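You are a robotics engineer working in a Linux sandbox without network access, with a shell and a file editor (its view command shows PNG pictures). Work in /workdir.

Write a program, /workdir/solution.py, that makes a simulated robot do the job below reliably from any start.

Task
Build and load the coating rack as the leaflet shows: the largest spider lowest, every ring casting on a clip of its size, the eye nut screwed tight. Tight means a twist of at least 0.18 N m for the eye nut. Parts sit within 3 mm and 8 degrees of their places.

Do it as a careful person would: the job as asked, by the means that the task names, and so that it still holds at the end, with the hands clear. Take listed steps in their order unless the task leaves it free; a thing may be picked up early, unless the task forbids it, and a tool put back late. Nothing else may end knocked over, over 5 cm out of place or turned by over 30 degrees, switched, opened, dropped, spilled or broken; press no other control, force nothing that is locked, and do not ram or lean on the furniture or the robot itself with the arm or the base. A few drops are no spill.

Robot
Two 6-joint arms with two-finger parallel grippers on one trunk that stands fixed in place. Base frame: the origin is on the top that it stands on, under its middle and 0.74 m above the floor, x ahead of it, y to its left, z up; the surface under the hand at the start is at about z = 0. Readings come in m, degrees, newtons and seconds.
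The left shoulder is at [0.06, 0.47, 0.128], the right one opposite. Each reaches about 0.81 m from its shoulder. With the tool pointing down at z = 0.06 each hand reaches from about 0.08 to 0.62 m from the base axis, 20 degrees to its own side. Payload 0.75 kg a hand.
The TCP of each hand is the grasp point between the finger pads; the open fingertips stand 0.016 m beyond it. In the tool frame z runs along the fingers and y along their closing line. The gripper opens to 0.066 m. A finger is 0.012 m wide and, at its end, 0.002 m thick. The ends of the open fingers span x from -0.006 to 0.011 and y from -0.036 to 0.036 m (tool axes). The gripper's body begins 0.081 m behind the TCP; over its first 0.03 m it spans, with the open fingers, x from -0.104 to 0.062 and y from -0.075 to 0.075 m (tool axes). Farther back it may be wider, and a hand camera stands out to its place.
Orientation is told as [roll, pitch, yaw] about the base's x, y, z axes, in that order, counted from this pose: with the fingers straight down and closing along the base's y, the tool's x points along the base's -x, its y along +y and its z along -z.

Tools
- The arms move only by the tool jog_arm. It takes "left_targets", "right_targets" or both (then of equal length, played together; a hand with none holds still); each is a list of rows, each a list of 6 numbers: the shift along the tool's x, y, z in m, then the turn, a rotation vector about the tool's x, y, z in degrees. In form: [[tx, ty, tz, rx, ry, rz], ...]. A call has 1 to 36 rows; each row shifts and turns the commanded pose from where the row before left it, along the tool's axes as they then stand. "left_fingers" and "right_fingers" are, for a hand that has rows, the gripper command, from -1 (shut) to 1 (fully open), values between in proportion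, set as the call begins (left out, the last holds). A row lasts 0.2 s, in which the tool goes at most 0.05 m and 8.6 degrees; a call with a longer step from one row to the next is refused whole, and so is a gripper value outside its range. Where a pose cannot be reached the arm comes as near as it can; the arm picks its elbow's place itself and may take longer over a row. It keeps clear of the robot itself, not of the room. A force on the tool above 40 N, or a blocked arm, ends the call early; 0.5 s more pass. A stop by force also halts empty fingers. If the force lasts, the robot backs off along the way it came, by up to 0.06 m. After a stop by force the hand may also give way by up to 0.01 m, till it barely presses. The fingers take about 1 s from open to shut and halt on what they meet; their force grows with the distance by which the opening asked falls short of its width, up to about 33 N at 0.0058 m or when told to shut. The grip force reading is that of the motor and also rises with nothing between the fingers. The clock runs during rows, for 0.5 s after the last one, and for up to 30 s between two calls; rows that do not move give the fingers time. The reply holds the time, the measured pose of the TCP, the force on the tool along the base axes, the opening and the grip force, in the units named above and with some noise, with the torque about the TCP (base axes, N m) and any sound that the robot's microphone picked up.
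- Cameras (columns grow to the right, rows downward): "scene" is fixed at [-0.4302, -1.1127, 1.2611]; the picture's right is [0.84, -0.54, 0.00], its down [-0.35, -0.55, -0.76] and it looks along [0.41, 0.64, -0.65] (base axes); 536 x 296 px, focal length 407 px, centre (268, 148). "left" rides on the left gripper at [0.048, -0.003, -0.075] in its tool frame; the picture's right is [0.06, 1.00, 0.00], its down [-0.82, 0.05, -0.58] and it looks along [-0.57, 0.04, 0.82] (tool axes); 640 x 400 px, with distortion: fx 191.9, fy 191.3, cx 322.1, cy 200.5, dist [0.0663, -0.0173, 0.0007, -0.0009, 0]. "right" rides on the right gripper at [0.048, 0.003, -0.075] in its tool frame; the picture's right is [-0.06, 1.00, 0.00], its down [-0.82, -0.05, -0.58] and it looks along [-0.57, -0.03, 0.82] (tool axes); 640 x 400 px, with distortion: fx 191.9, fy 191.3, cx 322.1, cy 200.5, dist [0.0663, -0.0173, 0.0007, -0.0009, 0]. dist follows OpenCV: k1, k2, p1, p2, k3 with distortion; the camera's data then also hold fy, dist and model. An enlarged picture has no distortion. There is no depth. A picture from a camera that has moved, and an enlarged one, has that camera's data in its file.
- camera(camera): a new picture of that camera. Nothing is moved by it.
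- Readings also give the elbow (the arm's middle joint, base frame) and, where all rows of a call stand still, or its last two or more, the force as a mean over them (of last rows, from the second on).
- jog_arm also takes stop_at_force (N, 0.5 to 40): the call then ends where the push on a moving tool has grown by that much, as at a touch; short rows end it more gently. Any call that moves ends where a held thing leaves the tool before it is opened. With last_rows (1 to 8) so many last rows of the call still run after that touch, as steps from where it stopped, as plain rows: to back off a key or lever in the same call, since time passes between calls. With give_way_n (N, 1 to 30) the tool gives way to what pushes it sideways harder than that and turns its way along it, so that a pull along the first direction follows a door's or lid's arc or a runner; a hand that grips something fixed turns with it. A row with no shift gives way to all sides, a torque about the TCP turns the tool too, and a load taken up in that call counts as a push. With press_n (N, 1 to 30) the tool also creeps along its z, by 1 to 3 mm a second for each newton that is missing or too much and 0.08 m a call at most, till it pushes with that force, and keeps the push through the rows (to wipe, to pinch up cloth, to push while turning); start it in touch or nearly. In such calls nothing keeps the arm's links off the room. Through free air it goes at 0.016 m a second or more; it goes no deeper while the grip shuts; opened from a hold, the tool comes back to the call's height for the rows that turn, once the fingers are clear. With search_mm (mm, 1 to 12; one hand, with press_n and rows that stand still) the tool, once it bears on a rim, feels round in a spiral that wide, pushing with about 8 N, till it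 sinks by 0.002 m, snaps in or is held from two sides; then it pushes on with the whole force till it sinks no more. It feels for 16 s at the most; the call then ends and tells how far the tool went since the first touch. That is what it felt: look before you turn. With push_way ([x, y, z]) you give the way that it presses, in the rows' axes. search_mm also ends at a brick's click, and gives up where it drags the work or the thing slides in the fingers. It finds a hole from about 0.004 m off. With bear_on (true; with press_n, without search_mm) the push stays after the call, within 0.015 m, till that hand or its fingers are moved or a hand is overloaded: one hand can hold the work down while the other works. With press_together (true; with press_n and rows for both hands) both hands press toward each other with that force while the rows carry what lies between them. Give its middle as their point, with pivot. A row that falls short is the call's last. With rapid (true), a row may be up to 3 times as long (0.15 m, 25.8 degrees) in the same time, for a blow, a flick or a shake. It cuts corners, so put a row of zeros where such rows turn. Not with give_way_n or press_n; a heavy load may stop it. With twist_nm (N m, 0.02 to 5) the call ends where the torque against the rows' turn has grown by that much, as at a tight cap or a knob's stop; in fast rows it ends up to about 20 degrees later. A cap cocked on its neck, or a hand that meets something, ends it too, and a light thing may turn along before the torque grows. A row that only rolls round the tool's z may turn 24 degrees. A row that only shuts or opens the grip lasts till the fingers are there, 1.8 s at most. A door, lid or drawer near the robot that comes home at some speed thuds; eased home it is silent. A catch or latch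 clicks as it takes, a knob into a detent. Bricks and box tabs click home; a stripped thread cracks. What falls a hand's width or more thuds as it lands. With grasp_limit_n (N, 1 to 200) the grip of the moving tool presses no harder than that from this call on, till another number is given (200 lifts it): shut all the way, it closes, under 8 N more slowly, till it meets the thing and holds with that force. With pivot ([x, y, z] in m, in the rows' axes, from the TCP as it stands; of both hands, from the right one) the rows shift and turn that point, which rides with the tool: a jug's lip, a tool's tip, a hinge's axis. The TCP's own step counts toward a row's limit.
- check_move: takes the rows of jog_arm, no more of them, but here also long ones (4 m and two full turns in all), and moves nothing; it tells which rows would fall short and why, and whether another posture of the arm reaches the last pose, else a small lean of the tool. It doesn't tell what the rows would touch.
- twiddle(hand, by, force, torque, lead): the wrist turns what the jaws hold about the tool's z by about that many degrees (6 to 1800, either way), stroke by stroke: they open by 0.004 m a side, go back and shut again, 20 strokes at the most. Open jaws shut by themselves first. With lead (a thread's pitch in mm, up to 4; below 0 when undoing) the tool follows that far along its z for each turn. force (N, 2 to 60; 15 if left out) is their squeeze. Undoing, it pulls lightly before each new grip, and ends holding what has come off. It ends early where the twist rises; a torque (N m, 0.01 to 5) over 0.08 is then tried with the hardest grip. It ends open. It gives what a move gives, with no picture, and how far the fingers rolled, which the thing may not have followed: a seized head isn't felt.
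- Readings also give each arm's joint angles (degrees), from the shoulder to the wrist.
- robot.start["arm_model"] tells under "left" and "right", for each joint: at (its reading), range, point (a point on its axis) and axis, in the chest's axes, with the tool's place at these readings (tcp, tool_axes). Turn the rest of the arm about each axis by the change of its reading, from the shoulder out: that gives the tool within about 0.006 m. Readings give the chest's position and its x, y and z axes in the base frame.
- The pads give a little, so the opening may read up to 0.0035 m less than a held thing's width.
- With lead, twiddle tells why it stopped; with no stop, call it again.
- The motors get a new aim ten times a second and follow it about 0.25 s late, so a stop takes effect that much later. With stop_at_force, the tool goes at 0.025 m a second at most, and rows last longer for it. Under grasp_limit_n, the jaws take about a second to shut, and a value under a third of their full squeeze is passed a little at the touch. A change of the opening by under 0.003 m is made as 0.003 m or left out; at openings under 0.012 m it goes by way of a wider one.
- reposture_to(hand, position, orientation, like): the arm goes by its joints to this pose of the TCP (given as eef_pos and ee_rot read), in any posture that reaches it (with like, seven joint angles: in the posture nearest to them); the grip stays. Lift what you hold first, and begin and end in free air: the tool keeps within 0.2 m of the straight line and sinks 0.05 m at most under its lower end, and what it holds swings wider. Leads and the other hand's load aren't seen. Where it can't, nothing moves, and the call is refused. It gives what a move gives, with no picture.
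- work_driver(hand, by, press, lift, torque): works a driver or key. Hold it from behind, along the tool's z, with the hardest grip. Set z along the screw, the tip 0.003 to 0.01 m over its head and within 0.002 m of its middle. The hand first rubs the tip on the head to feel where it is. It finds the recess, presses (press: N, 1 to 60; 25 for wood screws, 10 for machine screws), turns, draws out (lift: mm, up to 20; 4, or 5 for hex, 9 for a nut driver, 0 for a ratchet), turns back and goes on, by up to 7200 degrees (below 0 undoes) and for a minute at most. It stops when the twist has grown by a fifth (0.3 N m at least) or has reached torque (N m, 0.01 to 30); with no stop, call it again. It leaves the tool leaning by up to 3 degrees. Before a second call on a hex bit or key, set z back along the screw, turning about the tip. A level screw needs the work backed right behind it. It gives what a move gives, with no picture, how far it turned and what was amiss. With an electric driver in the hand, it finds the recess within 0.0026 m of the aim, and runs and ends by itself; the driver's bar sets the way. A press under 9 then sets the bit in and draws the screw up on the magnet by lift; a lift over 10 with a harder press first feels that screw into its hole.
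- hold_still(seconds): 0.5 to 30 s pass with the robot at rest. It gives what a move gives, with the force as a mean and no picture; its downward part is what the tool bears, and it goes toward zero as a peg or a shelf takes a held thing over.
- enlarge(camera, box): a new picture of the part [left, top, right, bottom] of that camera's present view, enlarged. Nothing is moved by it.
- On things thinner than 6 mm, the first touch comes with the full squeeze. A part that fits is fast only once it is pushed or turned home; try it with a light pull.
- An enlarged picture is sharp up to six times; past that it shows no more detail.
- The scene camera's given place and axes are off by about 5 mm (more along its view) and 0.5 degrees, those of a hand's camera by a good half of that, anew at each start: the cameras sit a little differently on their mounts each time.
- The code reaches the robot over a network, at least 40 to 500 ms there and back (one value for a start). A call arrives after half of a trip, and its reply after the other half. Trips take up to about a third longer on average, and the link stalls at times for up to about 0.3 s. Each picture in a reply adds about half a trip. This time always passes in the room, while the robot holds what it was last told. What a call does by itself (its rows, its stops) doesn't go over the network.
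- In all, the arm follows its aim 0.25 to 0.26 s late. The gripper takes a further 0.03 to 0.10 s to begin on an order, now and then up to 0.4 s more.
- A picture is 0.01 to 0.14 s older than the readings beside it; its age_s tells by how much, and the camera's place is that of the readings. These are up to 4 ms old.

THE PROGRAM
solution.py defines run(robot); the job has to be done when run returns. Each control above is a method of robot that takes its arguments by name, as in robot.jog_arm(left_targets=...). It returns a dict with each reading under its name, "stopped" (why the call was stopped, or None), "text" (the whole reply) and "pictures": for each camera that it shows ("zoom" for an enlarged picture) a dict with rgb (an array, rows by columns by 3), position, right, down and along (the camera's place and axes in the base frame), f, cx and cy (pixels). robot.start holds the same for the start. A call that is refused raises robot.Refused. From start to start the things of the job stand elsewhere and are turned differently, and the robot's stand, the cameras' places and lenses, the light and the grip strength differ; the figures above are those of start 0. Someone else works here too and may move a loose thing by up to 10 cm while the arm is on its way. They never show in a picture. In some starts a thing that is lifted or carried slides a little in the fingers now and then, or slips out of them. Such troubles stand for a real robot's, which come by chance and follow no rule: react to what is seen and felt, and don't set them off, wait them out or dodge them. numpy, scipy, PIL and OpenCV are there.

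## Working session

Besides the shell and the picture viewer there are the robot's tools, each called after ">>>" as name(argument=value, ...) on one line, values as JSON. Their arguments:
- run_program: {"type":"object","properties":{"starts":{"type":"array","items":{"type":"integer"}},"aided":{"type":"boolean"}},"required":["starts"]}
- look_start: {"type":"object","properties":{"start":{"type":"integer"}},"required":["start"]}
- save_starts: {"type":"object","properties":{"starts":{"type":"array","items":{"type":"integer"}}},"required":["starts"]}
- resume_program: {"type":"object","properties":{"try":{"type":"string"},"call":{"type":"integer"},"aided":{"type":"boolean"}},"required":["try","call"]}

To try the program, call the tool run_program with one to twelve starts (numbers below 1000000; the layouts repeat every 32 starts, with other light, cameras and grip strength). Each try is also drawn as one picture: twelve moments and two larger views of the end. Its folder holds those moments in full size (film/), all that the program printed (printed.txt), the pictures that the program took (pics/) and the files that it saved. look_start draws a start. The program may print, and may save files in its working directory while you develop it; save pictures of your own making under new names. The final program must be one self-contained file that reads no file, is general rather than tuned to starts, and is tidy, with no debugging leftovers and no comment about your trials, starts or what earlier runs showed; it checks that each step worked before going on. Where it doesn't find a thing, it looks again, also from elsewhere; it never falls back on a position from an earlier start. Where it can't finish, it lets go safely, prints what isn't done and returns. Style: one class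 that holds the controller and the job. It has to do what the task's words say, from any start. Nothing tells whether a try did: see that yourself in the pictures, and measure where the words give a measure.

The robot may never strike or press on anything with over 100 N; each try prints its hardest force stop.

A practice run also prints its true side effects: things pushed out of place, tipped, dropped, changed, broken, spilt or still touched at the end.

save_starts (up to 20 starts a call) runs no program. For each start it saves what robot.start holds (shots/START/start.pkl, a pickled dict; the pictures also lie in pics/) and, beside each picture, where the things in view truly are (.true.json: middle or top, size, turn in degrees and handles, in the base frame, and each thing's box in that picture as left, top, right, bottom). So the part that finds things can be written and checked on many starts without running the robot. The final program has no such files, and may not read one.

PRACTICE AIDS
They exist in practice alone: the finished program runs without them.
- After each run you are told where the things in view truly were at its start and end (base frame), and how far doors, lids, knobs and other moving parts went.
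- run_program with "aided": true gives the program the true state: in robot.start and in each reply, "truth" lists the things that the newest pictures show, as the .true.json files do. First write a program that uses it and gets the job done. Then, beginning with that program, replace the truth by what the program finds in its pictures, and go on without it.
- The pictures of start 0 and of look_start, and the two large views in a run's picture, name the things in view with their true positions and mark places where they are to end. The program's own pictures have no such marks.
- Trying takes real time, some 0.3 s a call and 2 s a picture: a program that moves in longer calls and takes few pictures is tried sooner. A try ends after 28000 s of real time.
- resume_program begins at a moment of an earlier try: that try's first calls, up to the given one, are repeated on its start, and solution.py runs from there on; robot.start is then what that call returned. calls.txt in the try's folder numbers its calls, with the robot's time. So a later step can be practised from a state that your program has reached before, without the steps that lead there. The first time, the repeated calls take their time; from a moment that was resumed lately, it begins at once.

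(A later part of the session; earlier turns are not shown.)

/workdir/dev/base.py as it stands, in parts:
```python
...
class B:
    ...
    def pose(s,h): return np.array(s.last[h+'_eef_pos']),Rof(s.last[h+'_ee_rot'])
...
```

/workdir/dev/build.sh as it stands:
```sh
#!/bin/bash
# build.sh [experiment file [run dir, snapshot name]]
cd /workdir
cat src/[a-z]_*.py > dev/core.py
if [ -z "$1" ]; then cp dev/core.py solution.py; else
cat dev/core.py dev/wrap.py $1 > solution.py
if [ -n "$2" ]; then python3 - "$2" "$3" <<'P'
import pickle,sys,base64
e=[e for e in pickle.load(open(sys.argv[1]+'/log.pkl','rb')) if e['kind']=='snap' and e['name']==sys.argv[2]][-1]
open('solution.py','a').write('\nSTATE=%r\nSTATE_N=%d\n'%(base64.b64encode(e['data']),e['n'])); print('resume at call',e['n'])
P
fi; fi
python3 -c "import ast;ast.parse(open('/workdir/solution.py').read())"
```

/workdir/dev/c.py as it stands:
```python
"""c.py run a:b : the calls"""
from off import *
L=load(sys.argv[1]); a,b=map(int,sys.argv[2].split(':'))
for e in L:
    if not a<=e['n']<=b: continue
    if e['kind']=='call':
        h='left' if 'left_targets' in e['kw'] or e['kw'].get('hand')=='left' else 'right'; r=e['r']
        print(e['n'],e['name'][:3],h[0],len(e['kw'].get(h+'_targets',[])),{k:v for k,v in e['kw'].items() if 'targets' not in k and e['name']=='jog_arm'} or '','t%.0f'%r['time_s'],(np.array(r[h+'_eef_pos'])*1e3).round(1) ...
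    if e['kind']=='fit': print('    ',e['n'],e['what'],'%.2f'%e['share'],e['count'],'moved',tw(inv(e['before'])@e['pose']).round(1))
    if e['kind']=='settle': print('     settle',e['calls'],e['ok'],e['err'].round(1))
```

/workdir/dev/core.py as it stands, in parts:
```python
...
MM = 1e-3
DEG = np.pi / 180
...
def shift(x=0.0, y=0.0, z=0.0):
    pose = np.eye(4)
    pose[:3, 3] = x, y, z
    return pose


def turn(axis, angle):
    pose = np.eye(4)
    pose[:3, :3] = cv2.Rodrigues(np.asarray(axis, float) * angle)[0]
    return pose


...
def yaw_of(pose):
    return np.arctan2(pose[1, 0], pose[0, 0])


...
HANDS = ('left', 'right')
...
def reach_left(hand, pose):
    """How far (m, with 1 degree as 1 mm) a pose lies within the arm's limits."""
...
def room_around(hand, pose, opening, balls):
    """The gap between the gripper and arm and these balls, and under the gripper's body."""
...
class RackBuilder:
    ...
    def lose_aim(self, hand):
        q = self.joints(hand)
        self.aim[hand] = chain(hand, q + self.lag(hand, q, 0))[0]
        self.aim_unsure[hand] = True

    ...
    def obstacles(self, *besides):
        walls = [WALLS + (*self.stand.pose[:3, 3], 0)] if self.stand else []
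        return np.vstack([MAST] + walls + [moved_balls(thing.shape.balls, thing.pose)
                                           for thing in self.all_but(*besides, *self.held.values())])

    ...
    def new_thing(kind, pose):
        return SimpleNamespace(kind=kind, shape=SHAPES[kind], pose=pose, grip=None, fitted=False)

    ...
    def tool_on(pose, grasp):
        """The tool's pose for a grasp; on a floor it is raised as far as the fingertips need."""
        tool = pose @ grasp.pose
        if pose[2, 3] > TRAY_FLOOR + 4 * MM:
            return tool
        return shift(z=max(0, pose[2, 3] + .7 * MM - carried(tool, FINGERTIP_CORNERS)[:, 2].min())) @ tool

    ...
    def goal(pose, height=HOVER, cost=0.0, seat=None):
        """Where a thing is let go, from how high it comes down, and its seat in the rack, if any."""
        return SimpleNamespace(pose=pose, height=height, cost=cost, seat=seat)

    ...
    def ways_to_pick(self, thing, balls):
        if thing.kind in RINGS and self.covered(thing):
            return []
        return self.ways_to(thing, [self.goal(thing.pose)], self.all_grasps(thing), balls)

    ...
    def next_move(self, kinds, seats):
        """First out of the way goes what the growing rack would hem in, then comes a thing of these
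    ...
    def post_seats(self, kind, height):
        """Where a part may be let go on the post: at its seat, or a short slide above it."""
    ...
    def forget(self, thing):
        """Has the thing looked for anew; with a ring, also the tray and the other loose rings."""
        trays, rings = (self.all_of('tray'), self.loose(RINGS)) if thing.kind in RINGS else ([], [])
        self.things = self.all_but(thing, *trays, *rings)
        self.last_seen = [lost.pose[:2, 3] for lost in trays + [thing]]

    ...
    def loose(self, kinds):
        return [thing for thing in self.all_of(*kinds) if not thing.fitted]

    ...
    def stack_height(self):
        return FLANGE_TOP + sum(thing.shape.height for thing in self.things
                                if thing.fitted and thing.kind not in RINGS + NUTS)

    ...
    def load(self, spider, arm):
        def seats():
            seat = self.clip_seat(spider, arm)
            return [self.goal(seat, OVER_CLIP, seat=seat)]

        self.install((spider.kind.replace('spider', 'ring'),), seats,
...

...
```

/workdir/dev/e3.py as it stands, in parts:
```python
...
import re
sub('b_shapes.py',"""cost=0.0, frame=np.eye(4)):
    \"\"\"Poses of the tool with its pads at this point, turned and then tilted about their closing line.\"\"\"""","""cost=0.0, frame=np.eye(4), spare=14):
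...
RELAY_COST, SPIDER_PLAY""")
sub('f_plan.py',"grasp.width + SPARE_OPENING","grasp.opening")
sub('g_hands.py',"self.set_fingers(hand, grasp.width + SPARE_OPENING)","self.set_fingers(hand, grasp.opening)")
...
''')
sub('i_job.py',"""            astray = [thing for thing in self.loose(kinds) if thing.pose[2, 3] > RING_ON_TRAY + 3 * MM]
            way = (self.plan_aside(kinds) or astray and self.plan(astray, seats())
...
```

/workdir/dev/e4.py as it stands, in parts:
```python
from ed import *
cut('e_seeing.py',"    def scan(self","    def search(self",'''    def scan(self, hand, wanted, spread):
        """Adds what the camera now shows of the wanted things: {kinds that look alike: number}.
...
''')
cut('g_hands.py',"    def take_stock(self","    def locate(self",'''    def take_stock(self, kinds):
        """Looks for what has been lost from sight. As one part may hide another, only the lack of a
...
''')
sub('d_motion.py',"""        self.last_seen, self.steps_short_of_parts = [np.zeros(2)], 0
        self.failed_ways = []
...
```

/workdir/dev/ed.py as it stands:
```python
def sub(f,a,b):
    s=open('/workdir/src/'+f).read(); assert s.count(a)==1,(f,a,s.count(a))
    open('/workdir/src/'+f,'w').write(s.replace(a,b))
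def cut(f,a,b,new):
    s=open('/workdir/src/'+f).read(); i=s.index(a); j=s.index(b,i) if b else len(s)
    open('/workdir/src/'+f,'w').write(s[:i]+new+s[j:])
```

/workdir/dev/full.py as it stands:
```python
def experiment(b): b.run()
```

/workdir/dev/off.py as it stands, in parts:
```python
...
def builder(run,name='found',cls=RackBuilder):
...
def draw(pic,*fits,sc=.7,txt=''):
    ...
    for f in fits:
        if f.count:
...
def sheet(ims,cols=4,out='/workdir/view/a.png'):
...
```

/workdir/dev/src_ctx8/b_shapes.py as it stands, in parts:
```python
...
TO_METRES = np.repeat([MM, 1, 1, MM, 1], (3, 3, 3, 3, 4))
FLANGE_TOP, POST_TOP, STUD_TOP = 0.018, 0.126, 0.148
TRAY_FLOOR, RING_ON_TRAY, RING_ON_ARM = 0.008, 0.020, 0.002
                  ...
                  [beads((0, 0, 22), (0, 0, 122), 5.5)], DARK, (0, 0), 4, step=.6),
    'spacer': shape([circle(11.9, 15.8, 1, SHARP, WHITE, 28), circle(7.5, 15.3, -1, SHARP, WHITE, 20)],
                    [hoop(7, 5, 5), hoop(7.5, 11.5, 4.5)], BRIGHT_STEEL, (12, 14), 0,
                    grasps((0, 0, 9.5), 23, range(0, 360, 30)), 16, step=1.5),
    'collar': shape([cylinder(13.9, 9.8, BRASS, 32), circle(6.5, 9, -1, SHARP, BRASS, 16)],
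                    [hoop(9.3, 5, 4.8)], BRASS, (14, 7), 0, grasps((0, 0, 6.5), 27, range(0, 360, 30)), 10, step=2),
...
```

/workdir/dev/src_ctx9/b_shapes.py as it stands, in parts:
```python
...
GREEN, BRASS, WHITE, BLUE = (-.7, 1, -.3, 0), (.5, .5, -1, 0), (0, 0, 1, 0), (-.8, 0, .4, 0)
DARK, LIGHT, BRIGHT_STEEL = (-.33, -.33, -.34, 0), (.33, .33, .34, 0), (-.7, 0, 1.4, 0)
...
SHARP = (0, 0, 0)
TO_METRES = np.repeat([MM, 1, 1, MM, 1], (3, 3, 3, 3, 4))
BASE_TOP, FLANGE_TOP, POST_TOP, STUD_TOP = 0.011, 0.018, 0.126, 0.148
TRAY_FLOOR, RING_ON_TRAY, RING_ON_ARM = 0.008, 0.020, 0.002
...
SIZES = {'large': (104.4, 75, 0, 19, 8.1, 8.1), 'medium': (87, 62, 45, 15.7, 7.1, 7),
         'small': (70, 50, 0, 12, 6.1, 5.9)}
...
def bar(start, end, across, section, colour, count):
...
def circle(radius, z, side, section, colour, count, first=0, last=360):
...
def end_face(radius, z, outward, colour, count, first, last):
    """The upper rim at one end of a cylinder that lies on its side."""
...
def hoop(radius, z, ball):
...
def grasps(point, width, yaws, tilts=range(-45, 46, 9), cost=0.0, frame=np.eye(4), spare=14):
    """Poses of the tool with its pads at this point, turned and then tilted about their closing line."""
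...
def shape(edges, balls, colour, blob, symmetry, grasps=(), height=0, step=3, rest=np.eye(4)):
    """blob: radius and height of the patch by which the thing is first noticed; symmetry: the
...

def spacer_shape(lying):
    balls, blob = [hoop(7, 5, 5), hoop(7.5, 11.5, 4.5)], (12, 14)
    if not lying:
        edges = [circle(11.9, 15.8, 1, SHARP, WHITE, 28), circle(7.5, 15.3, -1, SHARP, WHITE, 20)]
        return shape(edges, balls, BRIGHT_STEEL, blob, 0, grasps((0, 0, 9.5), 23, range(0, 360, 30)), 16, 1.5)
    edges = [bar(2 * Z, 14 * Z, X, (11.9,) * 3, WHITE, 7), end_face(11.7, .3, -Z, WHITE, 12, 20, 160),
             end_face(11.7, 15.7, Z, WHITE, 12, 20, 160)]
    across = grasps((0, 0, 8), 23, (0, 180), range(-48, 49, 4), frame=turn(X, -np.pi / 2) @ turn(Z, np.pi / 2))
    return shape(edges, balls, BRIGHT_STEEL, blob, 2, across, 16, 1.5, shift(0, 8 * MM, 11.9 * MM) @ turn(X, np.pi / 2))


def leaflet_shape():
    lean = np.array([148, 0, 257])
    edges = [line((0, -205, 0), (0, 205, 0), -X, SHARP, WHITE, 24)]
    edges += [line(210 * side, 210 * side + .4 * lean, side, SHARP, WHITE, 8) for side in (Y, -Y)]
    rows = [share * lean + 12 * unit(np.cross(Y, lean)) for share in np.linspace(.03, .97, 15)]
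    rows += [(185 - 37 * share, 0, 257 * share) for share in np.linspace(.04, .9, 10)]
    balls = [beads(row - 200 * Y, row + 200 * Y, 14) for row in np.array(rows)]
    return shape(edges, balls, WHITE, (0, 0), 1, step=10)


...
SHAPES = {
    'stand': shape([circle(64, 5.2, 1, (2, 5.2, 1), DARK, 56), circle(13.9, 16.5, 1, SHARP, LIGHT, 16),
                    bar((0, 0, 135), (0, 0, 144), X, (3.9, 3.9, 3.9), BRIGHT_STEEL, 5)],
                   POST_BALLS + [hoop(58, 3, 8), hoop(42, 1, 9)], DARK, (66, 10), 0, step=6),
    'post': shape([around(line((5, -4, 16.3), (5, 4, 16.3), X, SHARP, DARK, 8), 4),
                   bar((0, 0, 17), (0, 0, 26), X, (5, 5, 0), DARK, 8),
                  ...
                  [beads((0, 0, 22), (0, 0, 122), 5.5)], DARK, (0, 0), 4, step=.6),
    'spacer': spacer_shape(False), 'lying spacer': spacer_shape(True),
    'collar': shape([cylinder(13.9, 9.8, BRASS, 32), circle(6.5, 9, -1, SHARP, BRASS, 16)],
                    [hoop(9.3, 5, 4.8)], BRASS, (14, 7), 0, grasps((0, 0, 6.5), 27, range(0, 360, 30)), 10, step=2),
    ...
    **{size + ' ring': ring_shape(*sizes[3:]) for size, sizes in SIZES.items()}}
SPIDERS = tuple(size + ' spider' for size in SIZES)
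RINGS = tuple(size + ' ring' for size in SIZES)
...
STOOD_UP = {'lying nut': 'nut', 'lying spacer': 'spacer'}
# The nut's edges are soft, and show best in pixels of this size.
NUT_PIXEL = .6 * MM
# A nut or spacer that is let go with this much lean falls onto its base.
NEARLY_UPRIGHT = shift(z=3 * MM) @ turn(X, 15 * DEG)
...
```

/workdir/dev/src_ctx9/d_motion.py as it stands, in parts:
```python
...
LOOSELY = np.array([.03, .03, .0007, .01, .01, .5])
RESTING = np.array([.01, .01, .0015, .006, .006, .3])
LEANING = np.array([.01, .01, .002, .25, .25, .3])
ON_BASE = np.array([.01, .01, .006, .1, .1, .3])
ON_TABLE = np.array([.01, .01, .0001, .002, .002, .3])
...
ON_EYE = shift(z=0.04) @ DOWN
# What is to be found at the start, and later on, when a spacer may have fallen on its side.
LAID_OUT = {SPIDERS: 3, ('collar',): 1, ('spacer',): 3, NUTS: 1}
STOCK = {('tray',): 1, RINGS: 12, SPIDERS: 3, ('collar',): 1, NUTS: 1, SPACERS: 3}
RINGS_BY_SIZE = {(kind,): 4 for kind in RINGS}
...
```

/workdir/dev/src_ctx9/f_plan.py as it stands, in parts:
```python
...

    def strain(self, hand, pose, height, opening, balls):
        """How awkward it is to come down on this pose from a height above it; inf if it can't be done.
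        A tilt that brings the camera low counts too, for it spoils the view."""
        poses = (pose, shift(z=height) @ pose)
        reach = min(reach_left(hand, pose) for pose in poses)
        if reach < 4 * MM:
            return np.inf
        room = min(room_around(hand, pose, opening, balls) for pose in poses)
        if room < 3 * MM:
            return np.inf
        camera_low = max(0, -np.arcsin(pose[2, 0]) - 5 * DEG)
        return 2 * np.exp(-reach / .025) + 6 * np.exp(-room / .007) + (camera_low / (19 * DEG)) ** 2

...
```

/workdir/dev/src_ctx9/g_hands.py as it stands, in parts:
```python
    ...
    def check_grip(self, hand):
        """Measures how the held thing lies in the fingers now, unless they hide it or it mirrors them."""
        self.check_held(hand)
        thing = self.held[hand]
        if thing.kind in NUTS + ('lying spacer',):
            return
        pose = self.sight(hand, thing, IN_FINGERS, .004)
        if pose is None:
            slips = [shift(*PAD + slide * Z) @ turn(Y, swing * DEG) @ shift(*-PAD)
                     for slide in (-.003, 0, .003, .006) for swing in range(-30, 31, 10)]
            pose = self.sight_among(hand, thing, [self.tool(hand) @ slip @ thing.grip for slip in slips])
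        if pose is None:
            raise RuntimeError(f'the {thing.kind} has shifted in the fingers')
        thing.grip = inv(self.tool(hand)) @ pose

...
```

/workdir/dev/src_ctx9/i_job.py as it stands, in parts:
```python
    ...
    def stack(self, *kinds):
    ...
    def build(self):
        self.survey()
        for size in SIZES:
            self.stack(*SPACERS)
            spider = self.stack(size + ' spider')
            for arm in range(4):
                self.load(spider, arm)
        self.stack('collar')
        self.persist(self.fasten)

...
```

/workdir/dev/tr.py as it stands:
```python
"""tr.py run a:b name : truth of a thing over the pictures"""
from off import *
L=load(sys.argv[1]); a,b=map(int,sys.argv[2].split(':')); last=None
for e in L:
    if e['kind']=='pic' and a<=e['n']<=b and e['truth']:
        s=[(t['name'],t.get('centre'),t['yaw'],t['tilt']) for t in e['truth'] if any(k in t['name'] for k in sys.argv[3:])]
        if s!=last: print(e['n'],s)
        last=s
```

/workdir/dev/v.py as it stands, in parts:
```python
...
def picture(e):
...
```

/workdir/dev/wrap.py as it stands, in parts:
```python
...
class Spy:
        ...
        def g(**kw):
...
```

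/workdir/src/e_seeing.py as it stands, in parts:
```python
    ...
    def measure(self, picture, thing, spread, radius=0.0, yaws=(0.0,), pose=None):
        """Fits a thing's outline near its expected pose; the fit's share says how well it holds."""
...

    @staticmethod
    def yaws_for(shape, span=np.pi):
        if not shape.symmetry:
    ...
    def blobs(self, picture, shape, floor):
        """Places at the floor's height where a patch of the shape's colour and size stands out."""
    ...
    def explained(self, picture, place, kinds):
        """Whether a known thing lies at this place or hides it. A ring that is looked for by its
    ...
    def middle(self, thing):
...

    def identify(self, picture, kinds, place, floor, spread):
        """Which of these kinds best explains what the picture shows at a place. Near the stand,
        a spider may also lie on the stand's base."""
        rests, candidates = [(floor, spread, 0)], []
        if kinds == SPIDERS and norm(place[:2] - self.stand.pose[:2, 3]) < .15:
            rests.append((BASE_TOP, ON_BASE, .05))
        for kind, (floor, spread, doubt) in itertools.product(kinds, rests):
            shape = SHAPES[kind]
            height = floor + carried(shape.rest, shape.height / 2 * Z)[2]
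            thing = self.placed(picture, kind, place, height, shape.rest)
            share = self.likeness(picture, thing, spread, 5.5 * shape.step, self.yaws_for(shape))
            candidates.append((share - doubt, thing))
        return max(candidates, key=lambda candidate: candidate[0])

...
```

```bash
cd /workdir/dev; python3 c.py 047_start47 812:846 | cut -c1-190
```

```text
812 jog l 5  t1429 [304.1  11.2 178.7] [0.0, 1.0, 137.4] F [0.1, 1.6, -1.1] T [-0.03, 0.04, 0.01] w 0.0655 0.1 
813 jog l 20  t1434 [304.   11.4 182. ] [1.1, -0.1, -132.6] F [0.1, -2.8, 1.1] T [0.03, 0.04, -0.02] w 0.0655 0.1 
814 jog l 20  t1438 [303.8  11.6 183.5] [0.0, -1.1, -42.2] F [-1.6, 1.2, -0.4] T [0.0, 0.02, -0.02] w 0.0655 0.1 
     815 small spider 0.75 86 moved [-1.   0.3 -1.4  0.1  0.2 -1.9]
816 rep l 0  t1439 [304.3  10.9 180.8] [-0.1, -1.2, -42.2] F [-0.1, -0.6, 0.8] T [0.04, 0.07, 0.0] w 0.0655 0.1 
817 rep l 0  t1440 [304.3  11.  180.4] [0.0, -1.2, -42.2] F [0.0, -0.5, 0.8] T [0.09, 0.05, 0.0] w 0.0655 0.1 
818 rep l 0  t1440 [303.5  11.9 176.3] [0.3, -0.3, -42.2] F [-2.1, 3.8, -1.3] T [-0.06, -0.05, 0.01] w 0.0655 0.2 
819 rep l 0  t1441 [304.1  12.  179.5] [0.2, -0.7, -42.2] F [-0.1, -0.7, -1.3] T [-0.09, 0.0, -0.03] w 0.0655 0.1 
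     settle 4 True [ 0.5  0.5 -0.2 -0.1  0.2  0. ]
820 jog l 2 {'left_fingers': -1.0} t1443 [304.7  11.9 184. ] [-0.1, -1.3, -42.1] F [1.7, -3.8, -0.1] T [0.04, 0.0, 0.01] w 0.007 25.0 
821 jog l 6  t1445 [304.7  11.8 183.9] [-0.2, -1.7, -42.1] F [-1.1, 0.9, 10.6] T [0.07, 0.07, -0.02] w 0.007 24.8 
822 jog l 4  t1446 [304.6  11.8 183.8] [0.0, -1.8, -49.7] F [-0.7, 1.8, 14.5] T [0.17, 0.12, 0.06] w 0.007 25.0 
823 jog l 4  t1448 [304.6  11.8 183.7] [0.3, -1.8, -57.4] F [-1.7, 3.0, 9.7] T [0.04, 0.08, 0.04] w 0.007 25.1 
824 jog l 4  t1449 [304.6  11.8 183.7] [0.6, -1.8, -65.4] F [0.7, 1.1, 12.9] T [0.1, 0.07, 0.07] w 0.007 24.5 
825 jog l 4  t1450 [304.6  11.8 183.6] [0.9, -1.8, -73.4] F [-1.6, 4.0, 9.9] T [0.06, 0.05, 0.05] w 0.007 24.7 
826 jog l 4  t1452 [304.6  11.8 183.5] [1.1, -1.5, -81.0] F [-1.8, 2.6, 10.1] T [0.02, 0.03, 0.13] w 0.007 24.9 
827 jog l 3  t1453 [304.5  11.8 183.1] [1.2, -1.6, -83.0] F [0.1, 0.2, 13.7] T [0.19, 0.07, 0.15] w 0.007 24.5 
828 jog l 3  t1454 [304.5  11.8 182.9] [1.3, -1.6, -85.2] F [-0.2, 0.2, 14.9] T [0.2, 0.07, 0.12] w 0.007 24.7 
829 jog l 3  t1455 [304.5  11.8 182.8] [1.2, -1.3, -87.1] F [1.0, 0.3, 13.6] T [0.21, 0.08, 0.13] w 0.007 24.8 
830 jog l 3  t1456 [304.5  11.8 182.8] [1.2, -1.2, -88.9] F [-0.2, 1.0, 13.3] T [0.19, 0.09, 0.17] w 0.007 25.2 
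831 jog l 3  t1458 [304.5  11.8 182.8] [1.3, -1.2, -90.8] F [1.2, 0.5, 13.2] T [0.16, 0.07, 0.13] w 0.007 25.0 
832 jog l 3  t1459 [304.5  11.8 182.8] [1.3, -1.2, -93.0] F [-0.3, 0.6, 13.2] T [0.2, 0.08, 0.14] w 0.007 24.3 
833 jog l 3  t1460 [304.5  11.8 182.7] [1.4, -1.1, -95.0] F [-2.2, 1.9, 12.7] T [0.13, 0.06, 0.21] w 0.007 25.1 
834 jog l 3  t1461 [304.4  11.8 182.7] [1.4, -1.1, -96.7] F [0.4, 0.2, 12.9] T [0.19, 0.1, 0.2] w 0.007 25.3 
835 jog l 3  t1462 [304.4  11.8 182.7] [1.5, -1.1, -98.6] F [0.3, 0.6, 13.8] T [0.17, 0.08, 0.19] w 0.007 24.4 
836 jog l 3  t1464 [304.4  11.8 182.7] [1.5, -1.0, -100.5] F [-0.8, 1.4, 12.2] T [0.15, 0.04, 0.17] w 0.007 24.8 
837 jog l 3  t1465 [304.4  11.8 182.6] [1.6, -1.0, -102.4] F [-1.3, 1.8, 12.4] T [0.13, 0.05, 0.22] w 0.007 25.2 
838 jog l 3  t1466 [304.4  11.8 182.6] [1.6, -0.9, -104.5] F [-2.3, 5.4, 8.6] T [0.02, -0.02, 0.24] w 0.007 24.6 
839 jog l 3  t1467 [304.6  11.5 182.7] [1.6, -0.9, -106.2] F [-1.2, 1.1, 13.9] T [0.18, 0.06, 0.29] w 0.007 24.9 
840 jog l 3  t1468 [304.6  11.5 182.7] [1.6, -0.8, -108.1] F [-0.8, 1.0, 12.8] T [0.21, 0.1, 0.28] w 0.007 24.7 
841 jog l 3  t1469 [304.7  11.4 182.5] [1.7, -0.8, -109.9] F [0.4, 0.7, 12.5] T [0.19, 0.04, 0.32] w 0.007 24.9 
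842 jog l 3  t1470 [304.7  11.4 182.4] [1.7, -0.8, -110.2] F [-2.2, 1.4, 11.6] T [0.11, 0.03, 0.26] w 0.007 24.6 
843 jog l 2 {'left_fingers': 1.0} t1473 [304.8  11.6 182.5] [1.7, -0.7, -110.2] F [0.0, 0.3, -0.1] T [-0.03, 0.03, 0.01] w 0.0661 0.0 
844 jog l 2 {'left_fingers': 1.0} t1474 [304.8  11.6 182.5] [1.7, -0.7, -110.2] F [0.0, -0.7, -0.5] T [-0.04, 0.04, 0.02] w 0.0661 0.0 
845 jog l 28  t1480 [252.4 468.6 272.3] [0.4, -1.0, 0.0] F [1.7, 0.2, 1.0] T [-0.04, -0.06, -0.05] w 0.0661 0.0 
846 jog r 2 {'right_fingers': 1.0} t1481 [ 251.5 -471.9  268.7] [-1.2, -0.3, -1.9] F [-0.4, 0.5, -0.8] T [0.02, 0.01, -0.01] w 0.0658 0.0 
```

```bash
cd /workdir; dev/build.sh; python3 - <<'P'
import ast,re,collections
src=open('/workdir/solution.py').read(); t=ast.parse(src)
words=collections.Counter(re.findall(r'[A-Za-z_][A-Za-z_0-9]*',src))
names=set()
for n in ast.walk(t):
    if isinstance(n,(ast.FunctionDef,ast.ClassDef)): names.add(n.name)
    if isinstance(n,(ast.Import,ast.ImportFrom)): names|={a.asname or a.name for a in n.names}
for n in t.body:
    if isinstance(n,ast.Assign):
        for x in ast.walk(n.targets[0]):
            if isinstance(x,ast.Name): names.add(x.id)
print('unused',[n for n in names if words[n]<2])
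for f in ast.walk(t):
    if isinstance(f,ast.FunctionDef):
        st={x.id for x in ast.walk(f) if isinstance(x,ast.Name) and isinstance(x.ctx,ast.Store)}|{a.arg for a in f.args.args}
        ld={x.id for x in ast.walk(f) if isinstance(x,ast.Name) and isinstance(x.ctx,ast.Load)}
        u=st-ld-{'_'}
        if u: print(f.name,u)
for i,l in enumerate(src.split('\n'),1):
    if len(l)>116: print(i,len(l),l[:80])
print(len(src.split('\n')))
P
```

```text
unused ['__init__']
strain {'self'}
272 117         pose=shift(*np.multiply(point, MM)) @ frame @ turn(Z, yaw * DEG) @ turn(
356 120     return shape(edges, balls, BRIGHT_STEEL, blob, 2, across, 16, 1.5, shift(0, 
956 117             share = self.likeness(picture, thing, LEANING if lean else LOOSELY, 
1354 117         picture = self.photograph(hand, np.vstack([carried(pose, thing.shape.edg
1748 117         missing = {kind: number - sum(thing.fitted for thing in self.all_of(kind
1771
```

```bash
cd /workdir/dev; python3 - <<'P'
from ed import *
cut('b_shapes.py','def spacer_shape(','def leaflet_shape','''def on_its_side(upright, radius, colour):
    """The shape of a sleeve (a spacer or the collar) that has fallen on its side."""
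    height = upright.height / MM
    edges = [bar(2 * Z, (height - 2) * Z, X, (radius,) * 3, colour, int(height / 2) - 1),
             end_face(radius - .2, .3, -Z, colour, 12, 20, 160),
             end_face(radius - .2, height - .3, Z, colour, 12, 20, 160)]
    across = grasps((0, 0, height / 2), 2 * radius - 1, (0, 180), range(-48, 49, 4),
                    frame=turn(X, -np.pi / 2) @ turn(Z, np.pi / 2))
    return shape(edges, [upright.balls / MM], upright.colour, (radius, radius + 2), 2, across, height, 1.5,
                 shift(0, height / 2 * MM, radius * MM) @ turn(X, np.pi / 2))


''')
sub('b_shapes.py',"""    'spacer': spacer_shape(False), 'lying spacer': spacer_shape(True),
""","""    'spacer': shape([circle(11.9, 15.8, 1, SHARP, WHITE, 28), circle(7.5, 15.3, -1, SHARP, WHITE, 20)],
                    [hoop(7, 5, 5), hoop(7.5, 11.5, 4.5)], BRIGHT_STEEL, (12, 14), 0,
                    grasps((0, 0, 9.5), 23, range(0, 360, 30)), 16, 1.5),
""")
cut('b_shapes.py',"SPIDERS = tuple(","# The nut's edges are soft","""SHAPES['lying spacer'] = on_its_side(SHAPES['spacer'], 11.9, WHITE)
SHAPES['lying collar'] = on_its_side(SHAPES['collar'], 13.9, BRASS)
SPIDERS = tuple(size + ' spider' for size in SIZES)
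RINGS = tuple(size + ' ring' for size in SIZES)
NUTS, SPACERS, COLLARS = ('nut', 'lying nut'), ('spacer', 'lying spacer'), ('collar', 'lying collar')
PARTS = SPIDERS + RINGS + NUTS + SPACERS + COLLARS
STOOD_UP = {lying: upright for upright, lying in (NUTS, SPACERS, COLLARS)}
""")
sub('b_shapes.py',"# A nut or spacer that is let go with","# A nut or sleeve that is let go with")
sub('b_shapes.py','BASE_TOP, FLANGE_TOP, POST_TOP, STUD_TOP = 0.011, 0.018, 0.126, 0.148','FLANGE_TOP, POST_TOP, STUD_TOP = 0.018, 0.126, 0.148')
sub('d_motion.py',"ON_BASE = ","PROPPED = ")
sub('d_motion.py',"when a spacer may have fallen","when a sleeve may have fallen")
sub('d_motion.py',"SPIDERS: 3, ('collar',): 1, NUTS: 1, SPACERS: 3}","SPIDERS: 3, COLLARS: 1, NUTS: 1, SPACERS: 3}")
cut('e_seeing.py','    def identify(self','        for kind, (floor','''    def identify(self, picture, kinds, place, floor, spread):
        """Which of these kinds best explains what the picture shows at a place. A spider may also lie
        propped up on something."""
        rests, candidates = [(floor, spread, 0)] + [(.01, PROPPED, .07)] * (kinds == SPIDERS), []
''')
sub('g_hands.py',"if thing.kind in NUTS + ('lying spacer',):","if thing.kind == 'nut' or thing.kind in STOOD_UP:")
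sub('i_job.py',"self.stack('collar')","self.stack(*COLLARS)")
sub('f_plan.py',"    def strain(self, hand,","    @staticmethod\n    def strain(hand,")
P
./build.sh; cd /workdir/dev; cat > t2.py <<'P'
from off import *
b,P,L=builder('045_start8',None)
b.things=[t for t in b.things if t.kind!='collar']
ims=[]
for n in [n for n in P if n>531 and 'dist' in P[n]['pic']][:16]:
    p=picture(P[n]); c=np.array([.352,.056])
    pl=b.blobs(p,SHAPES['lying collar'],0)
    if not len(pl): print(n,'none'); continue
    d=norm(pl[:,:2]-c,axis=1)
    un=[i for i in range(len(pl)) if not b.explained(p,pl[i],COLLARS)]; out=[]
    for i in un[:6]:
        sh,th=b.identify(p,COLLARS,pl[i],0,LOOSELY); out.append((round(d[i]*1e3),th.kind[0],round(float(sh),2),round(yaw_of(th.pose)/DEG)))
    print(n,round(d.min()*1e3),out)
for n in [n for n in P if n>531 and 'dist' not in P[n]['pic']]:
    p=picture(P[n]); sh,th=b.identify(p,COLLARS,np.array([.352,.056,.014]),0,LOOSELY)
    if sh>0: 
        print('close',n,th.kind,round(sh,2),(b.middle(th)*1e3).round(),round(yaw_of(th.pose)/DEG))
        ims.append(draw(p,b.measure(p,th,RESTING),txt=str(n)))
if ims: sheet(ims[:8])
P
python3 t2.py; python3 t1.py 2>&1 | tail -19 | cut -c1-150
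```

```text
538 6 [(6, 'l', 0.59, 1), (266, 'l', 0.3, -11), (285, 'l', 0.06, 4), (190, 'l', 0.13, 99), (157, 'l', 0.08, 91), (114, 'l', 0.14, -55)]
540 6 [(6, 'l', 0.51, 5), (445, 'l', 0.3, 8), (429, 'l', 0.2, -86), (461, 'c', 0.26, 0), (245, 'l', 0.18, 14), (161, 'l', 0.18, -5)]
542 7 [(7, 'l', 0.51, -50), (442, 'l', 0.4, 5), (469, 'c', 0.11, 0), (435, 'c', 0.05, 0), (434, 'l', 0.26, 3), (666, 'l', 0.35, 13)]
544 12 [(12, 'c', 0.0, 0), (442, 'l', 0.3, -4), (466, 'c', 0.26, 0), (620, 'l', 0.35, 2), (665, 'l', 0.21, -16), (562, 'l', 0.06, -62)]
546 134 [(134, 'l', 0.09, 85), (442, 'l', 0.35, 8), (469, 'l', 0.26, 2), (462, 'c', 0.08, 0), (663, 'l', 0.35, 2), (430, 'l', 0.35, 12)]
548 6 [(6, 'l', 0.45, -10), (446, 'c', 0.14, 0), (243, 'l', 0.06, 20), (174, 'l', 0.1, 44), (427, 'l', 0.11, 70), (77, 'l', 0.43, 70)]
550 351 [(556, 'l', 0.11, 84), (662, 'l', 0.35, 88), (507, 'l', 0.11, 89), (600, 'c', 0.11, 0), (351, 'c', 0.02, 0)]
552 8 [(593, 'l', 0.14, -10), (276, 'c', 0.06, 0), (192, 'c', 0.14, 0), (574, 'l', 0.04, -7), (8, 'l', 0.35, 101), (507, 'l', 0.1, -14)]
554 335 [(437, 'l', 0.3, -3), (614, 'c', 0.0, 0), (474, 'c', 0.06, 0), (364, 'c', 0.03, 0), (438, 'l', 0.21, 10), (335, 'c', 0.03, 0)]
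556 6 [(6, 'l', 0.59, -9), (160, 'l', 0.23, 1), (266, 'l', 0.28, 78), (192, 'l', 0.09, 84), (283, 'l', 0.11, 2), (80, 'l', 0.21, 69)]
560 3 [(3, 'l', 0.22, -50), (393, 'c', 0.05, 0), (441, 'l', 0.26, 18), (150, 'l', 0.08, -91), (91, 'l', 0.36, 2), (477, 'l', 0.21, 10)]
562 1 [(1, 'l', 0.78, -13), (610, 'l', 0.11, -100), (392, 'l', 0.26, 92), (511, 'l', 0.26, 92), (436, 'l', 0.03, 53), (454, 'l', 0.26, 90)]
564 4 [(671, 'c', 0.07, 0), (4, 'l', 0.62, -21), (604, 'l', 0.4, 22), (71, 'l', 0.09, -53), (570, 'l', 0.0, 90), (782, 'l', 0.06, 1)]
566 4 [(4, 'l', 0.81, -12), (147, 'l', 0.35, 43), (277, 'l', 0.14, -2), (367, 'c', 0.01, 0), (275, 'l', 0.14, -12), (138, 'l', 0.11, -61)]
568 4 [(4, 'l', 0.81, -7), (366, 'l', 0.33, -89), (363, 'l', 0.01, -47), (255, 'l', 0.18, -17), (84, 'l', 0.45, -43), (245, 'l', 0.14, 95)]
570 62 [(597, 'l', 0.45, 26), (572, 'c', 0.0, 0), (128, 'l', 0.23, -45), (398, 'l', 0.09, -68), (510, 'l', 0.21, -94), (428, 'l', 0.08, 71)]
2 221 144.0 [(2, 'l', np.float64(0.89), -37), (163, 's', np.float64(1.0), 0), (167, 'l', np.float64(0.55), -91), (213, 's', np.float64(0.32), 0), (163
2 225 144.0 [(2, 'l', np.float64(0.97), -37), (163, 's', np.float64(1.0), 0), (163, 'l', np.float64(0.55), -85), (212, 's', np.float64(0.35), 0), (165
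2 229 144.0 [(0, 'l', np.float64(0.89), -37), (163, 's', np.float64(1.0), 0), (161, 'l', np.float64(0.5), -81), (166, 'l', np.float64(0.45), -79), (21
2 313 144.0 [(2, 'l', np.float64(0.87), -41), (161, 'l', np.float64(0.55), -81), (210, 'l', np.float64(0.21), 96), (212, 'l', np.float64(0.68), 11), (
3 119 25.0 [(4, 'l', np.float64(1.0), 24), (90, 's', np.float64(0.83), 0), (55, 's', np.float64(0.75), 0), (140, 'l', np.float64(0.45), -82), (162, 'l
3 123 25.0 [(2, 'l', np.float64(0.87), 27), (90, 's', np.float64(0.92), 0), (55, 's', np.float64(0.94), 0), (140, 'l', np.float64(0.41), -80), (162, '
3 125 25.0 [(4, 'l', np.float64(0.97), 24), (56, 's', np.float64(0.71), 0), (164, 's', np.float64(0.38), 0), (140, 'l', np.float64(0.36), -85), (112, 
3 131 25.0 [(5, 'l', np.float64(0.82), 27), (55, 's', np.float64(0.59), 0), (91, 's', np.float64(0.63), 0), (139, 'l', np.float64(0.28), -83), (240, '
5 243 -136.0 [(346, 'l', np.float64(0.13), -100), (200, 's', np.float64(0.83), 0), (7, 'l', np.float64(0.82), -31), (349, 'l', np.float64(0.18), -81),
5 331 -136.0 [(7, 'l', np.float64(0.76), -28), (293, 'l', np.float64(0.28), 45), (294, 'l', np.float64(0.41), 94), (265, 'l', np.float64(0.21), 5), (3
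5 339 -136.0 [(7, 'l', np.float64(0.71), -16), (298, 'l', np.float64(0.5), 87), (319, 'l', np.float64(0.41), -99), (344, 'l', np.float64(0.25), -86), 
5 376 -136.0 [(7, 'l', np.float64(0.74), -21), (298, 'l', np.float64(0.41), 87), (319, 'l', np.float64(0.34), 93), (346, 'l', np.float64(0.13), -93), 
Traceback (most recent call last):
  File "/workdir/dev/t1.py", line 27, in <module>
    sh,th=b.identify(p,SPIDERS,pl[i],0,LOOSELY); s2,t2=b.identify(p,(kind,),b.middle(th),.011,ON_BASE)
                                                                                              ^^^^^^^
NameError: name 'ON_BASE' is not defined. Did you mean: 'ON_TABLE'?
```

```bash
cd /workdir/dev; cat rest38.py; python3 c.py 045_start8 528:538 | cut -c1-170; python3 - <<'P'
from off import *
L=load('045_start8'); print([(e['name'],e['n']) for e in L if e['kind']=='snap'])
P
```

```text
def experiment(b):
    b.reply=b.robot.r.start; b.robot.n=416
    for h in HANDS: b.lose_aim(h)
    b.forget(b.loose(('medium ring',))[0]); b.last_seen[-1]=np.array([.33,-.25])
    spider=[t for t in b.all_of('medium spider')][0]
    for arm in (1,2,3):
        b.load(spider,arm); print(b.robot.n)
528 jog l 2 {'left_fingers': -1.0} t1164 [188.7  -9.6  20.2] [-0.8, -9.8, -58.8] F [0.2, 0.2, 4.1] T [-0.03, 0.0, -0.02] w 0.0257 33.1 
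529 jog l 7  t1166 [188.6  -7.9  53.9] [-0.8, -9.6, -58.7] F [0.3, -0.9, -2.7] T [-0.04, -0.07, -0.01] w 0.0257 33.0 
     530 collar 0.76 28 moved [-0.1 -0.9 -0.4 -1.1 -0.8  0. ]
531 jog l 23  t1169 [188.8  -7.6 180.9] [-0.8, -9.7, -58.6] F [-0.3, -0.7, -1.3] T [-0.03, -0.04, -0.02] w 0.0 21.5 stopped in row 8 (left hand): the held thing left the 
532 jog l 6  t1171 [188.7  -7.3 207.5] [-0.8, -9.2, -58.4] F [-0.8, 3.5, -1.8] T [-0.07, -0.03, 0.01] w 0.0 22.1 
533 jog l 2 {'left_fingers': 0.24242424242424243} t1173 [188.8  -8.2 207.6] [-0.8, -9.4, -58.7] F [0.7, 0.4, 0.2] T [0.06, 0.01, 0.03] w 0.0412 0.2 
534 jog l 7  t1175 [189.   -8.2 239.2] [-0.7, -9.0, -58.5] F [-1.3, 3.1, -1.5] T [-0.07, -0.03, 0.0] w 0.0412 0.0 
535 rep l 0  t1176 [189.2  -8.3 241. ] [-0.7, -9.1, -58.7] F [-1.1, 3.1, -1.8] T [0.0, 0.03, 0.01] w 0.0412 0.2 
536 jog l 28  t1182 [253.4 466.3 271.3] [-0.4, -1.1, 1.0] F [1.8, 0.9, 2.5] T [-0.03, 0.03, -0.04] w 0.0412 0.1 
537 jog r 24  t1187 [218.6 -89.4 323. ] [11.9, -2.3, 7.2] F [-1.0, -2.2, -1.7] T [0.08, 0.0, 0.04] w 0.0659 0.1 
     538 collar 0.33 16 moved [-1.3 -7.8 -0.   0.   0.   0. ]
     538 collar 0.21 7 moved [-7.3 15.7  0.  -0.  -0.   0. ]
     538 collar 0.17 8 moved [ 1.8  0.4 -0.  -0.  -0.   0. ]
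     538 collar 0.10 5 moved [ 1.4 -4.1  0.   0.   0.  -0. ]
     538 collar 0.18 4 moved [  0.6 -19.9  -0.    0.    0.    0. ]
     538 collar 0.12 6 moved [ 6.4 -2.8  0.  -0.  -0.  -0. ]
[('found', 103), ('0', 103), ('1', 168), ('2', 217), ('3', 301), ('4', 351), ('5', 415), ('6', 465)]
```

```bash
cd /workdir/dev; cat > rest8.py <<'P'
def experiment(b):
    b.reply=b.robot.r.start; b.robot.n=535
    for h in HANDS: b.lose_aim(h)
    b.forget(b.loose(('collar',))[0]); b.last_seen[-1]=np.array([.19,-.01])
    b.stack(*COLLARS)
P
cd /workdir; dev/build.sh dev/rest8.py runs/045_start8 6
```

```text
resume at call 465
```

>>> resume_program(try="045_start8", call=535, aided=true)

```text
start 8: the program ran to its end; ended at 1281 s after 47 calls; force stops 0; side effects: none; picture: runs/048_start8/film.png
truly, at the start (base frame, m): spacer middle [0.579, -0.157, 0.008], turned -27.0 degrees; large spider middle [0.285, -0.075, 0.01], turned -45.0 degrees; large ring casting middle [0.217, 0.588, 0.023], turned 0.0 degrees; large ring casting middle [0.218, 0.522, 0.023], turned 0.0 degrees; large ring casting middle [0.218, 0.456, 0.023], turned 0.0 degrees; large ring casting middle [0.218, 0.39, 0.023], turned 0.0 degrees; spacer middle [0.333, -0.424, 0.008], turned -164.0 degrees; medium spider middle [0.23, -0.271, 0.01], turned -49.0 degrees; medium ring casting middle [0.295, 0.588, 0.023], turned 0.0 degrees; medium ring casting middle [0.296, 0.522, 0.023], turned 0.0 degrees; medium ring casting middle [0.296, 0.456, 0.023], turned 0.0 degrees; medium ring casting middle [0.296, 0.39, 0.023], turned 0.0 degrees; spacer middle [0.479, -0.312, 0.008], turned -78.0 degrees; small spider middle [0.445, -0.055, 0.01], turned -45.0 degrees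; small ring casting middle [0.363, 0.588, 0.023], turned 0.0 degrees; small ring casting middle [0.364, 0.522, 0.023], turned 0.0 degrees
truly, at the end (base frame, m): large spider middle [0.31, 0.162, 0.044], turned -90.0 degrees; large ring casting middle [0.217, 0.588, 0.023], turned 0.0 degrees; large ring casting middle [0.218, 0.522, 0.023], turned 0.0 degrees; large ring casting middle [0.218, 0.456, 0.023], turned 0.0 degrees; large ring casting middle [0.218, 0.39, 0.023], turned 0.0 degrees; medium spider middle [0.31, 0.161, 0.08], turned -135.0 degrees; medium ring casting middle [0.295, 0.588, 0.023], turned 0.0 degrees; medium ring casting middle [0.296, 0.522, 0.023], turned 0.0 degrees; medium ring casting middle [0.296, 0.456, 0.023], turned 0.0 degrees; medium ring casting middle [0.296, 0.39, 0.023], turned 0.0 degrees; spacer middle [0.309, 0.162, 0.098], turned -71.0 degrees; small spider middle [0.31, 0.161, 0.116], turned 89.0 degrees; small ring casting middle [0.363, 0.588, 0.023], turned 0.0 degrees; small ring casting middle [0.364, 0.522, 0.023], turned 0.0 degrees; small ring casting middle [0.364, 0.456, 0.023], turned 0.0 degrees; small ring casting middle [0.364, 0.39, 0.023], turned 0.0 degrees
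Looking again: no hand can bring the collar from where it was seen.
Looking again: no hand can bring the collar from where it was seen.
Looking again: no hand can bring the collar from where it was seen.
Looking again: no hand can bring the collar from where it was seen.
Looking again: no hand can bring the collar from where it was seen.
Looking again: no hand can bring the collar from where it was seen.
Looking again: no hand can bring the collar from where it was seen.
Looking again: no hand can bring the collar from where it was seen.
Looking again: no hand can bring the collar from where it was seen.
Looking again: no hand can bring the collar from where it was seen.
Looking again: no hand can bring the collar from where it was seen.
Looking again: no hand can bring the collar from where it was seen.
Looking again: no hand can bring the collar from where it was seen.
Looking again: no hand can bring the collar from where it was seen.
Traceback (most recent call last):
  File "solution.py", line 1865, in run
    try: experiment(b)
         ~~~~~~~~~~^^^
  File "solution.py", line 1873, in experiment
    b.stack(*COLLARS)
    ~~~~~~~^^^^^^^^^^
  File "solution.py", line 1724, in stack
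    return self.install(kinds, lambda: self.post_seats(kinds[0], self.stack_height()), self.put_on_post)
           ~~~~~~~~~~~~^^^^^^^^^^^^^^^^^^^^^^^^^^^^^^^^^^^^^^^^^^^^^^^^^^^^^^^^^^^^^^^^^^^^^^^^^^^^^^^^^
  File "solution.py", line 1841, in install
    s.snap('%d'%sum(t.fitted for t in s.things)); return super().install(kinds,*a)
                                                         ~~~~~~~~~~~~~~~^^^^^^^^^^
  File "solution.py", line 1717, in install
    raise RuntimeError(f'the {kinds[0]} would not go to its place')
RuntimeError: the collar would not go to its place
cpu 50 calls 582
```

```bash
cd /workdir/dev; python3 mv.py 3 0.7 048_start8:538-546
```

```text
(no output)
```

View /workdir/view/a.png

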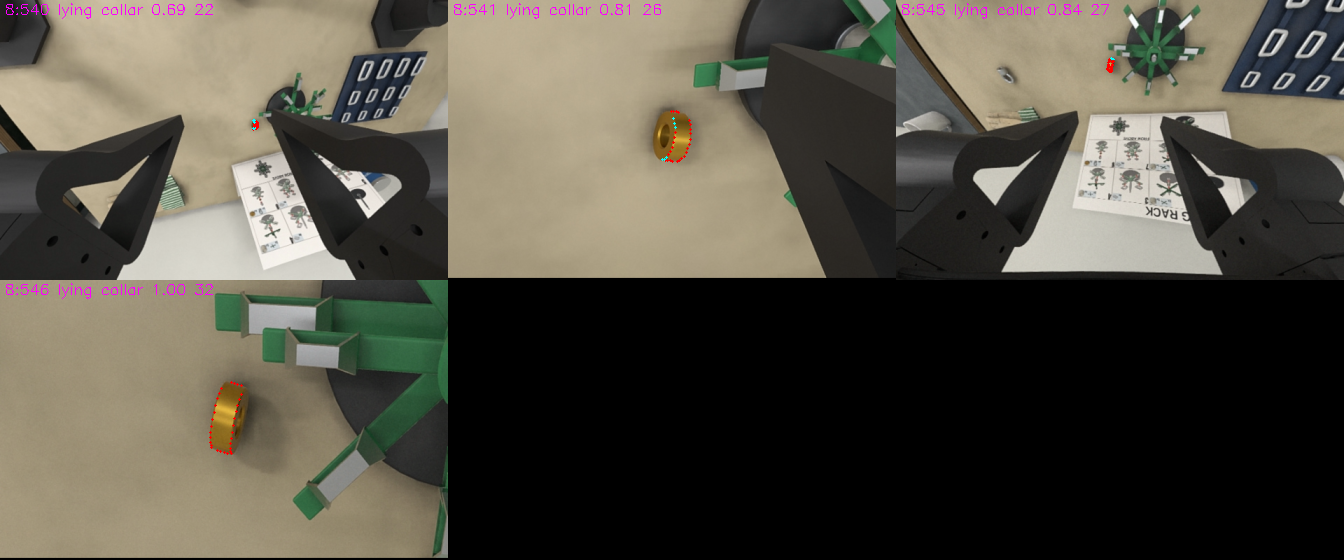

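```bash
cd /workdir/dev; cat > t3.py <<'P'
from off import *
import time
b,P,L=builder('048_start8',None)
b.things=[t for t in b.things if t.kind!='collar']
f=[e for e in L if e['kind']=='fit' and e['n']==546 and e['what']=='lying collar'][0]
t=b.new_thing('lying collar',f['pose']); b.things.append(t); b.failed_ways=[]
balls=b.obstacles(t); w=b.ways_to_pick(t,balls); print(len(w),[(x.hand,x.index,round(x.cost,1)) for x in w[:10]])
for h in HANDS:
    print(h,[(k,round(reach_left(h,b.tool_on(t.pose,g))*1e3),round(room_around(h,b.tool_on(t.pose,g),g.opening,balls)*1e3)) for k,g in enumerate(t.shape.grasps) if k%3==0])
t0=time.time(); w=b.next_move(COLLARS,b.post_seats('collar',b.stack_height())); print(w and (w.hand,w.index,w.cost,w.goal.pose.round(2)),time.time()-t0)
P
./build.sh; cd /workdir/dev; python3 t3.py
```

```text
0 []
left [(0, -24, 0), (3, 0, 0), (6, 15, 0), (9, 24, 0), (12, 30, -5), (15, 35, -5), (18, 35, -5), (21, 31, -5), (24, 33, -12), (27, 31, -5), (30, 33, -5), (33, 36, -5), (36, 31, -4), (39, 25, 0), (42, 17, 0), (45, 6, 0), (48, -19, 0)]
right [(0, 7, 0), (3, 18, 0), (6, 24, 0), (9, 15, 0), (12, -20, -5), (15, -61, -5), (18, -99, -5), (21, -134, -5), (24, -163, -12), (27, -140, -5), (30, -106, -5), (33, -69, -5), (36, -28, -4), (39, 7, 0), (42, 12, 0), (45, 22, 0), (48, 8, 0)]
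None 3.3475186824798584
```

```bash
cd /workdir/dev; python3 - <<'P'
from ed import *
cut('b_shapes.py','    across = grasps((0, 0, height / 2)','def leaflet_shape','''    above = turn(X, -np.pi / 2) @ turn(Z, np.pi / 2)
    across = grasps((0, 0, height / 2), 2 * radius - 1, (0, 180), range(-48, 49, 4), frame=above)
    by_ends = grasps((0, radius - 4, height / 2), height, (90, 270), range(-45, 46, 15), 2, above, 10)
    return shape(edges, [upright.balls / MM], upright.colour, (radius, radius + 2), 2, across + by_ends, height,
                 1.5, shift(0, height / 2 * MM, radius * MM) @ turn(X, np.pi / 2))


''')
P
./build.sh; cd /workdir/dev; python3 t3.py
```

```text
4 [('left', 53, np.float64(4.6)), ('left', 60, np.float64(4.6)), ('left', 61, np.float64(5.1)), ('left', 52, np.float64(5.3))]
left [(0, -24, 0), (3, 0, 0), (6, 15, 0), (9, 24, 0), (12, 30, -5), (15, 35, -5), (18, 35, -5), (21, 31, -5), (24, 33, -12), (27, 31, -5), (30, 33, -5), (33, 36, -5), (36, 31, -4), (39, 25, 0), (42, 17, 0), (45, 6, 0), (48, -19, 0), (51, 8, 8), (54, 37, -5), (57, 29, -5), (60, 30, 8), (63, -28, -10)]
right [(0, 7, 0), (3, 18, 0), (6, 24, 0), (9, 15, 0), (12, -20, -5), (15, -61, -5), (18, -99, -5), (21, -134, -5), (24, -163, -12), (27, -140, -5), (30, -106, -5), (33, -69, -5), (36, -28, -4), (39, 7, 0), (42, 12, 0), (45, 22, 0), (48, 8, 0), (51, -54, 8), (54, -3, -5), (57, 8, -5), (60, -20, 8), (63, -73, -10)]
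('left', 60, np.float64(18.125577307938837), array([[ 0.65, -0.  ,  0.76,  0.2 ],
       [ 0.76,  0.  , -0.65, -0.05],
       [ 0.  ,  1.  ,  0.  ,  0.01],
       [ 0.  ,  0.  ,  0.  ,  1.  ]])) 10.22983717918396
```

```bash
cd /workdir; dev/build.sh dev/rest8.py runs/045_start8 6
```

```text
resume at call 465
```

>>> resume_program(try="045_start8", call=535, aided=true)

```text
start 8: the program ran to its end; ended at 1446 s after 101 calls; force stops 0; side effects: none; picture: runs/049_start8/film.png
truly, at the start (base frame, m): spacer middle [0.579, -0.157, 0.008], turned -27.0 degrees; large spider middle [0.285, -0.075, 0.01], turned -45.0 degrees; large ring casting middle [0.217, 0.588, 0.023], turned 0.0 degrees; large ring casting middle [0.218, 0.522, 0.023], turned 0.0 degrees; large ring casting middle [0.218, 0.456, 0.023], turned 0.0 degrees; large ring casting middle [0.218, 0.39, 0.023], turned 0.0 degrees; spacer middle [0.333, -0.424, 0.008], turned -164.0 degrees; medium spider middle [0.23, -0.271, 0.01], turned -49.0 degrees; medium ring casting middle [0.295, 0.588, 0.023], turned 0.0 degrees; medium ring casting middle [0.296, 0.522, 0.023], turned 0.0 degrees; medium ring casting middle [0.296, 0.456, 0.023], turned 0.0 degrees; medium ring casting middle [0.296, 0.39, 0.023], turned 0.0 degrees; spacer middle [0.479, -0.312, 0.008], turned -78.0 degrees; small spider middle [0.445, -0.055, 0.01], turned -45.0 degrees; small ring casting middle [0.363, 0.588, 0.023], turned 0.0 degrees; small ring casting middle [0.364, 0.522, 0.023], turned 0.0 degrees
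truly, at the end (base frame, m): large spider middle [0.31, 0.162, 0.044], turned -90.0 degrees; large ring casting middle [0.217, 0.588, 0.023], turned 0.0 degrees; large ring casting middle [0.218, 0.522, 0.023], turned 0.0 degrees; large ring casting middle [0.218, 0.456, 0.023], turned 0.0 degrees; large ring casting middle [0.218, 0.39, 0.023], turned 0.0 degrees; medium spider middle [0.31, 0.161, 0.08], turned -135.0 degrees; medium ring casting middle [0.295, 0.588, 0.023], turned 0.0 degrees; medium ring casting middle [0.296, 0.522, 0.023], turned 0.0 degrees; medium ring casting middle [0.296, 0.456, 0.023], turned 0.0 degrees; medium ring casting middle [0.296, 0.39, 0.023], turned 0.0 degrees; spacer middle [0.309, 0.162, 0.098], turned -71.0 degrees; small spider middle [0.31, 0.161, 0.116], turned 89.0 degrees; small ring casting middle [0.363, 0.588, 0.023], turned 0.0 degrees; small ring casting middle [0.364, 0.522, 0.023], turned 0.0 degrees; small ring casting middle [0.364, 0.456, 0.023], turned 0.0 degrees; small ring casting middle [0.364, 0.39, 0.023], turned 0.0 degrees
LC> LC> C   # 590 jog_arm STOPPED stopped in row 12 (left hand): the held thing left the tool; the commanded pose is now the measured one []
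Trying again: the left arm was stopped on its way.
 [590 put away]
LC> C cpu 49 calls 636
```

```bash
cd /workdir/dev; python3 mv.py 4 0.5 049_start8:556-636; python3 tr.py 049_start8 535:640 collar | cut -c1-120; cd /workdir; cp -r src dev/src_ctx10; dev/build.sh dev/full.py
```

```text
540 []
```

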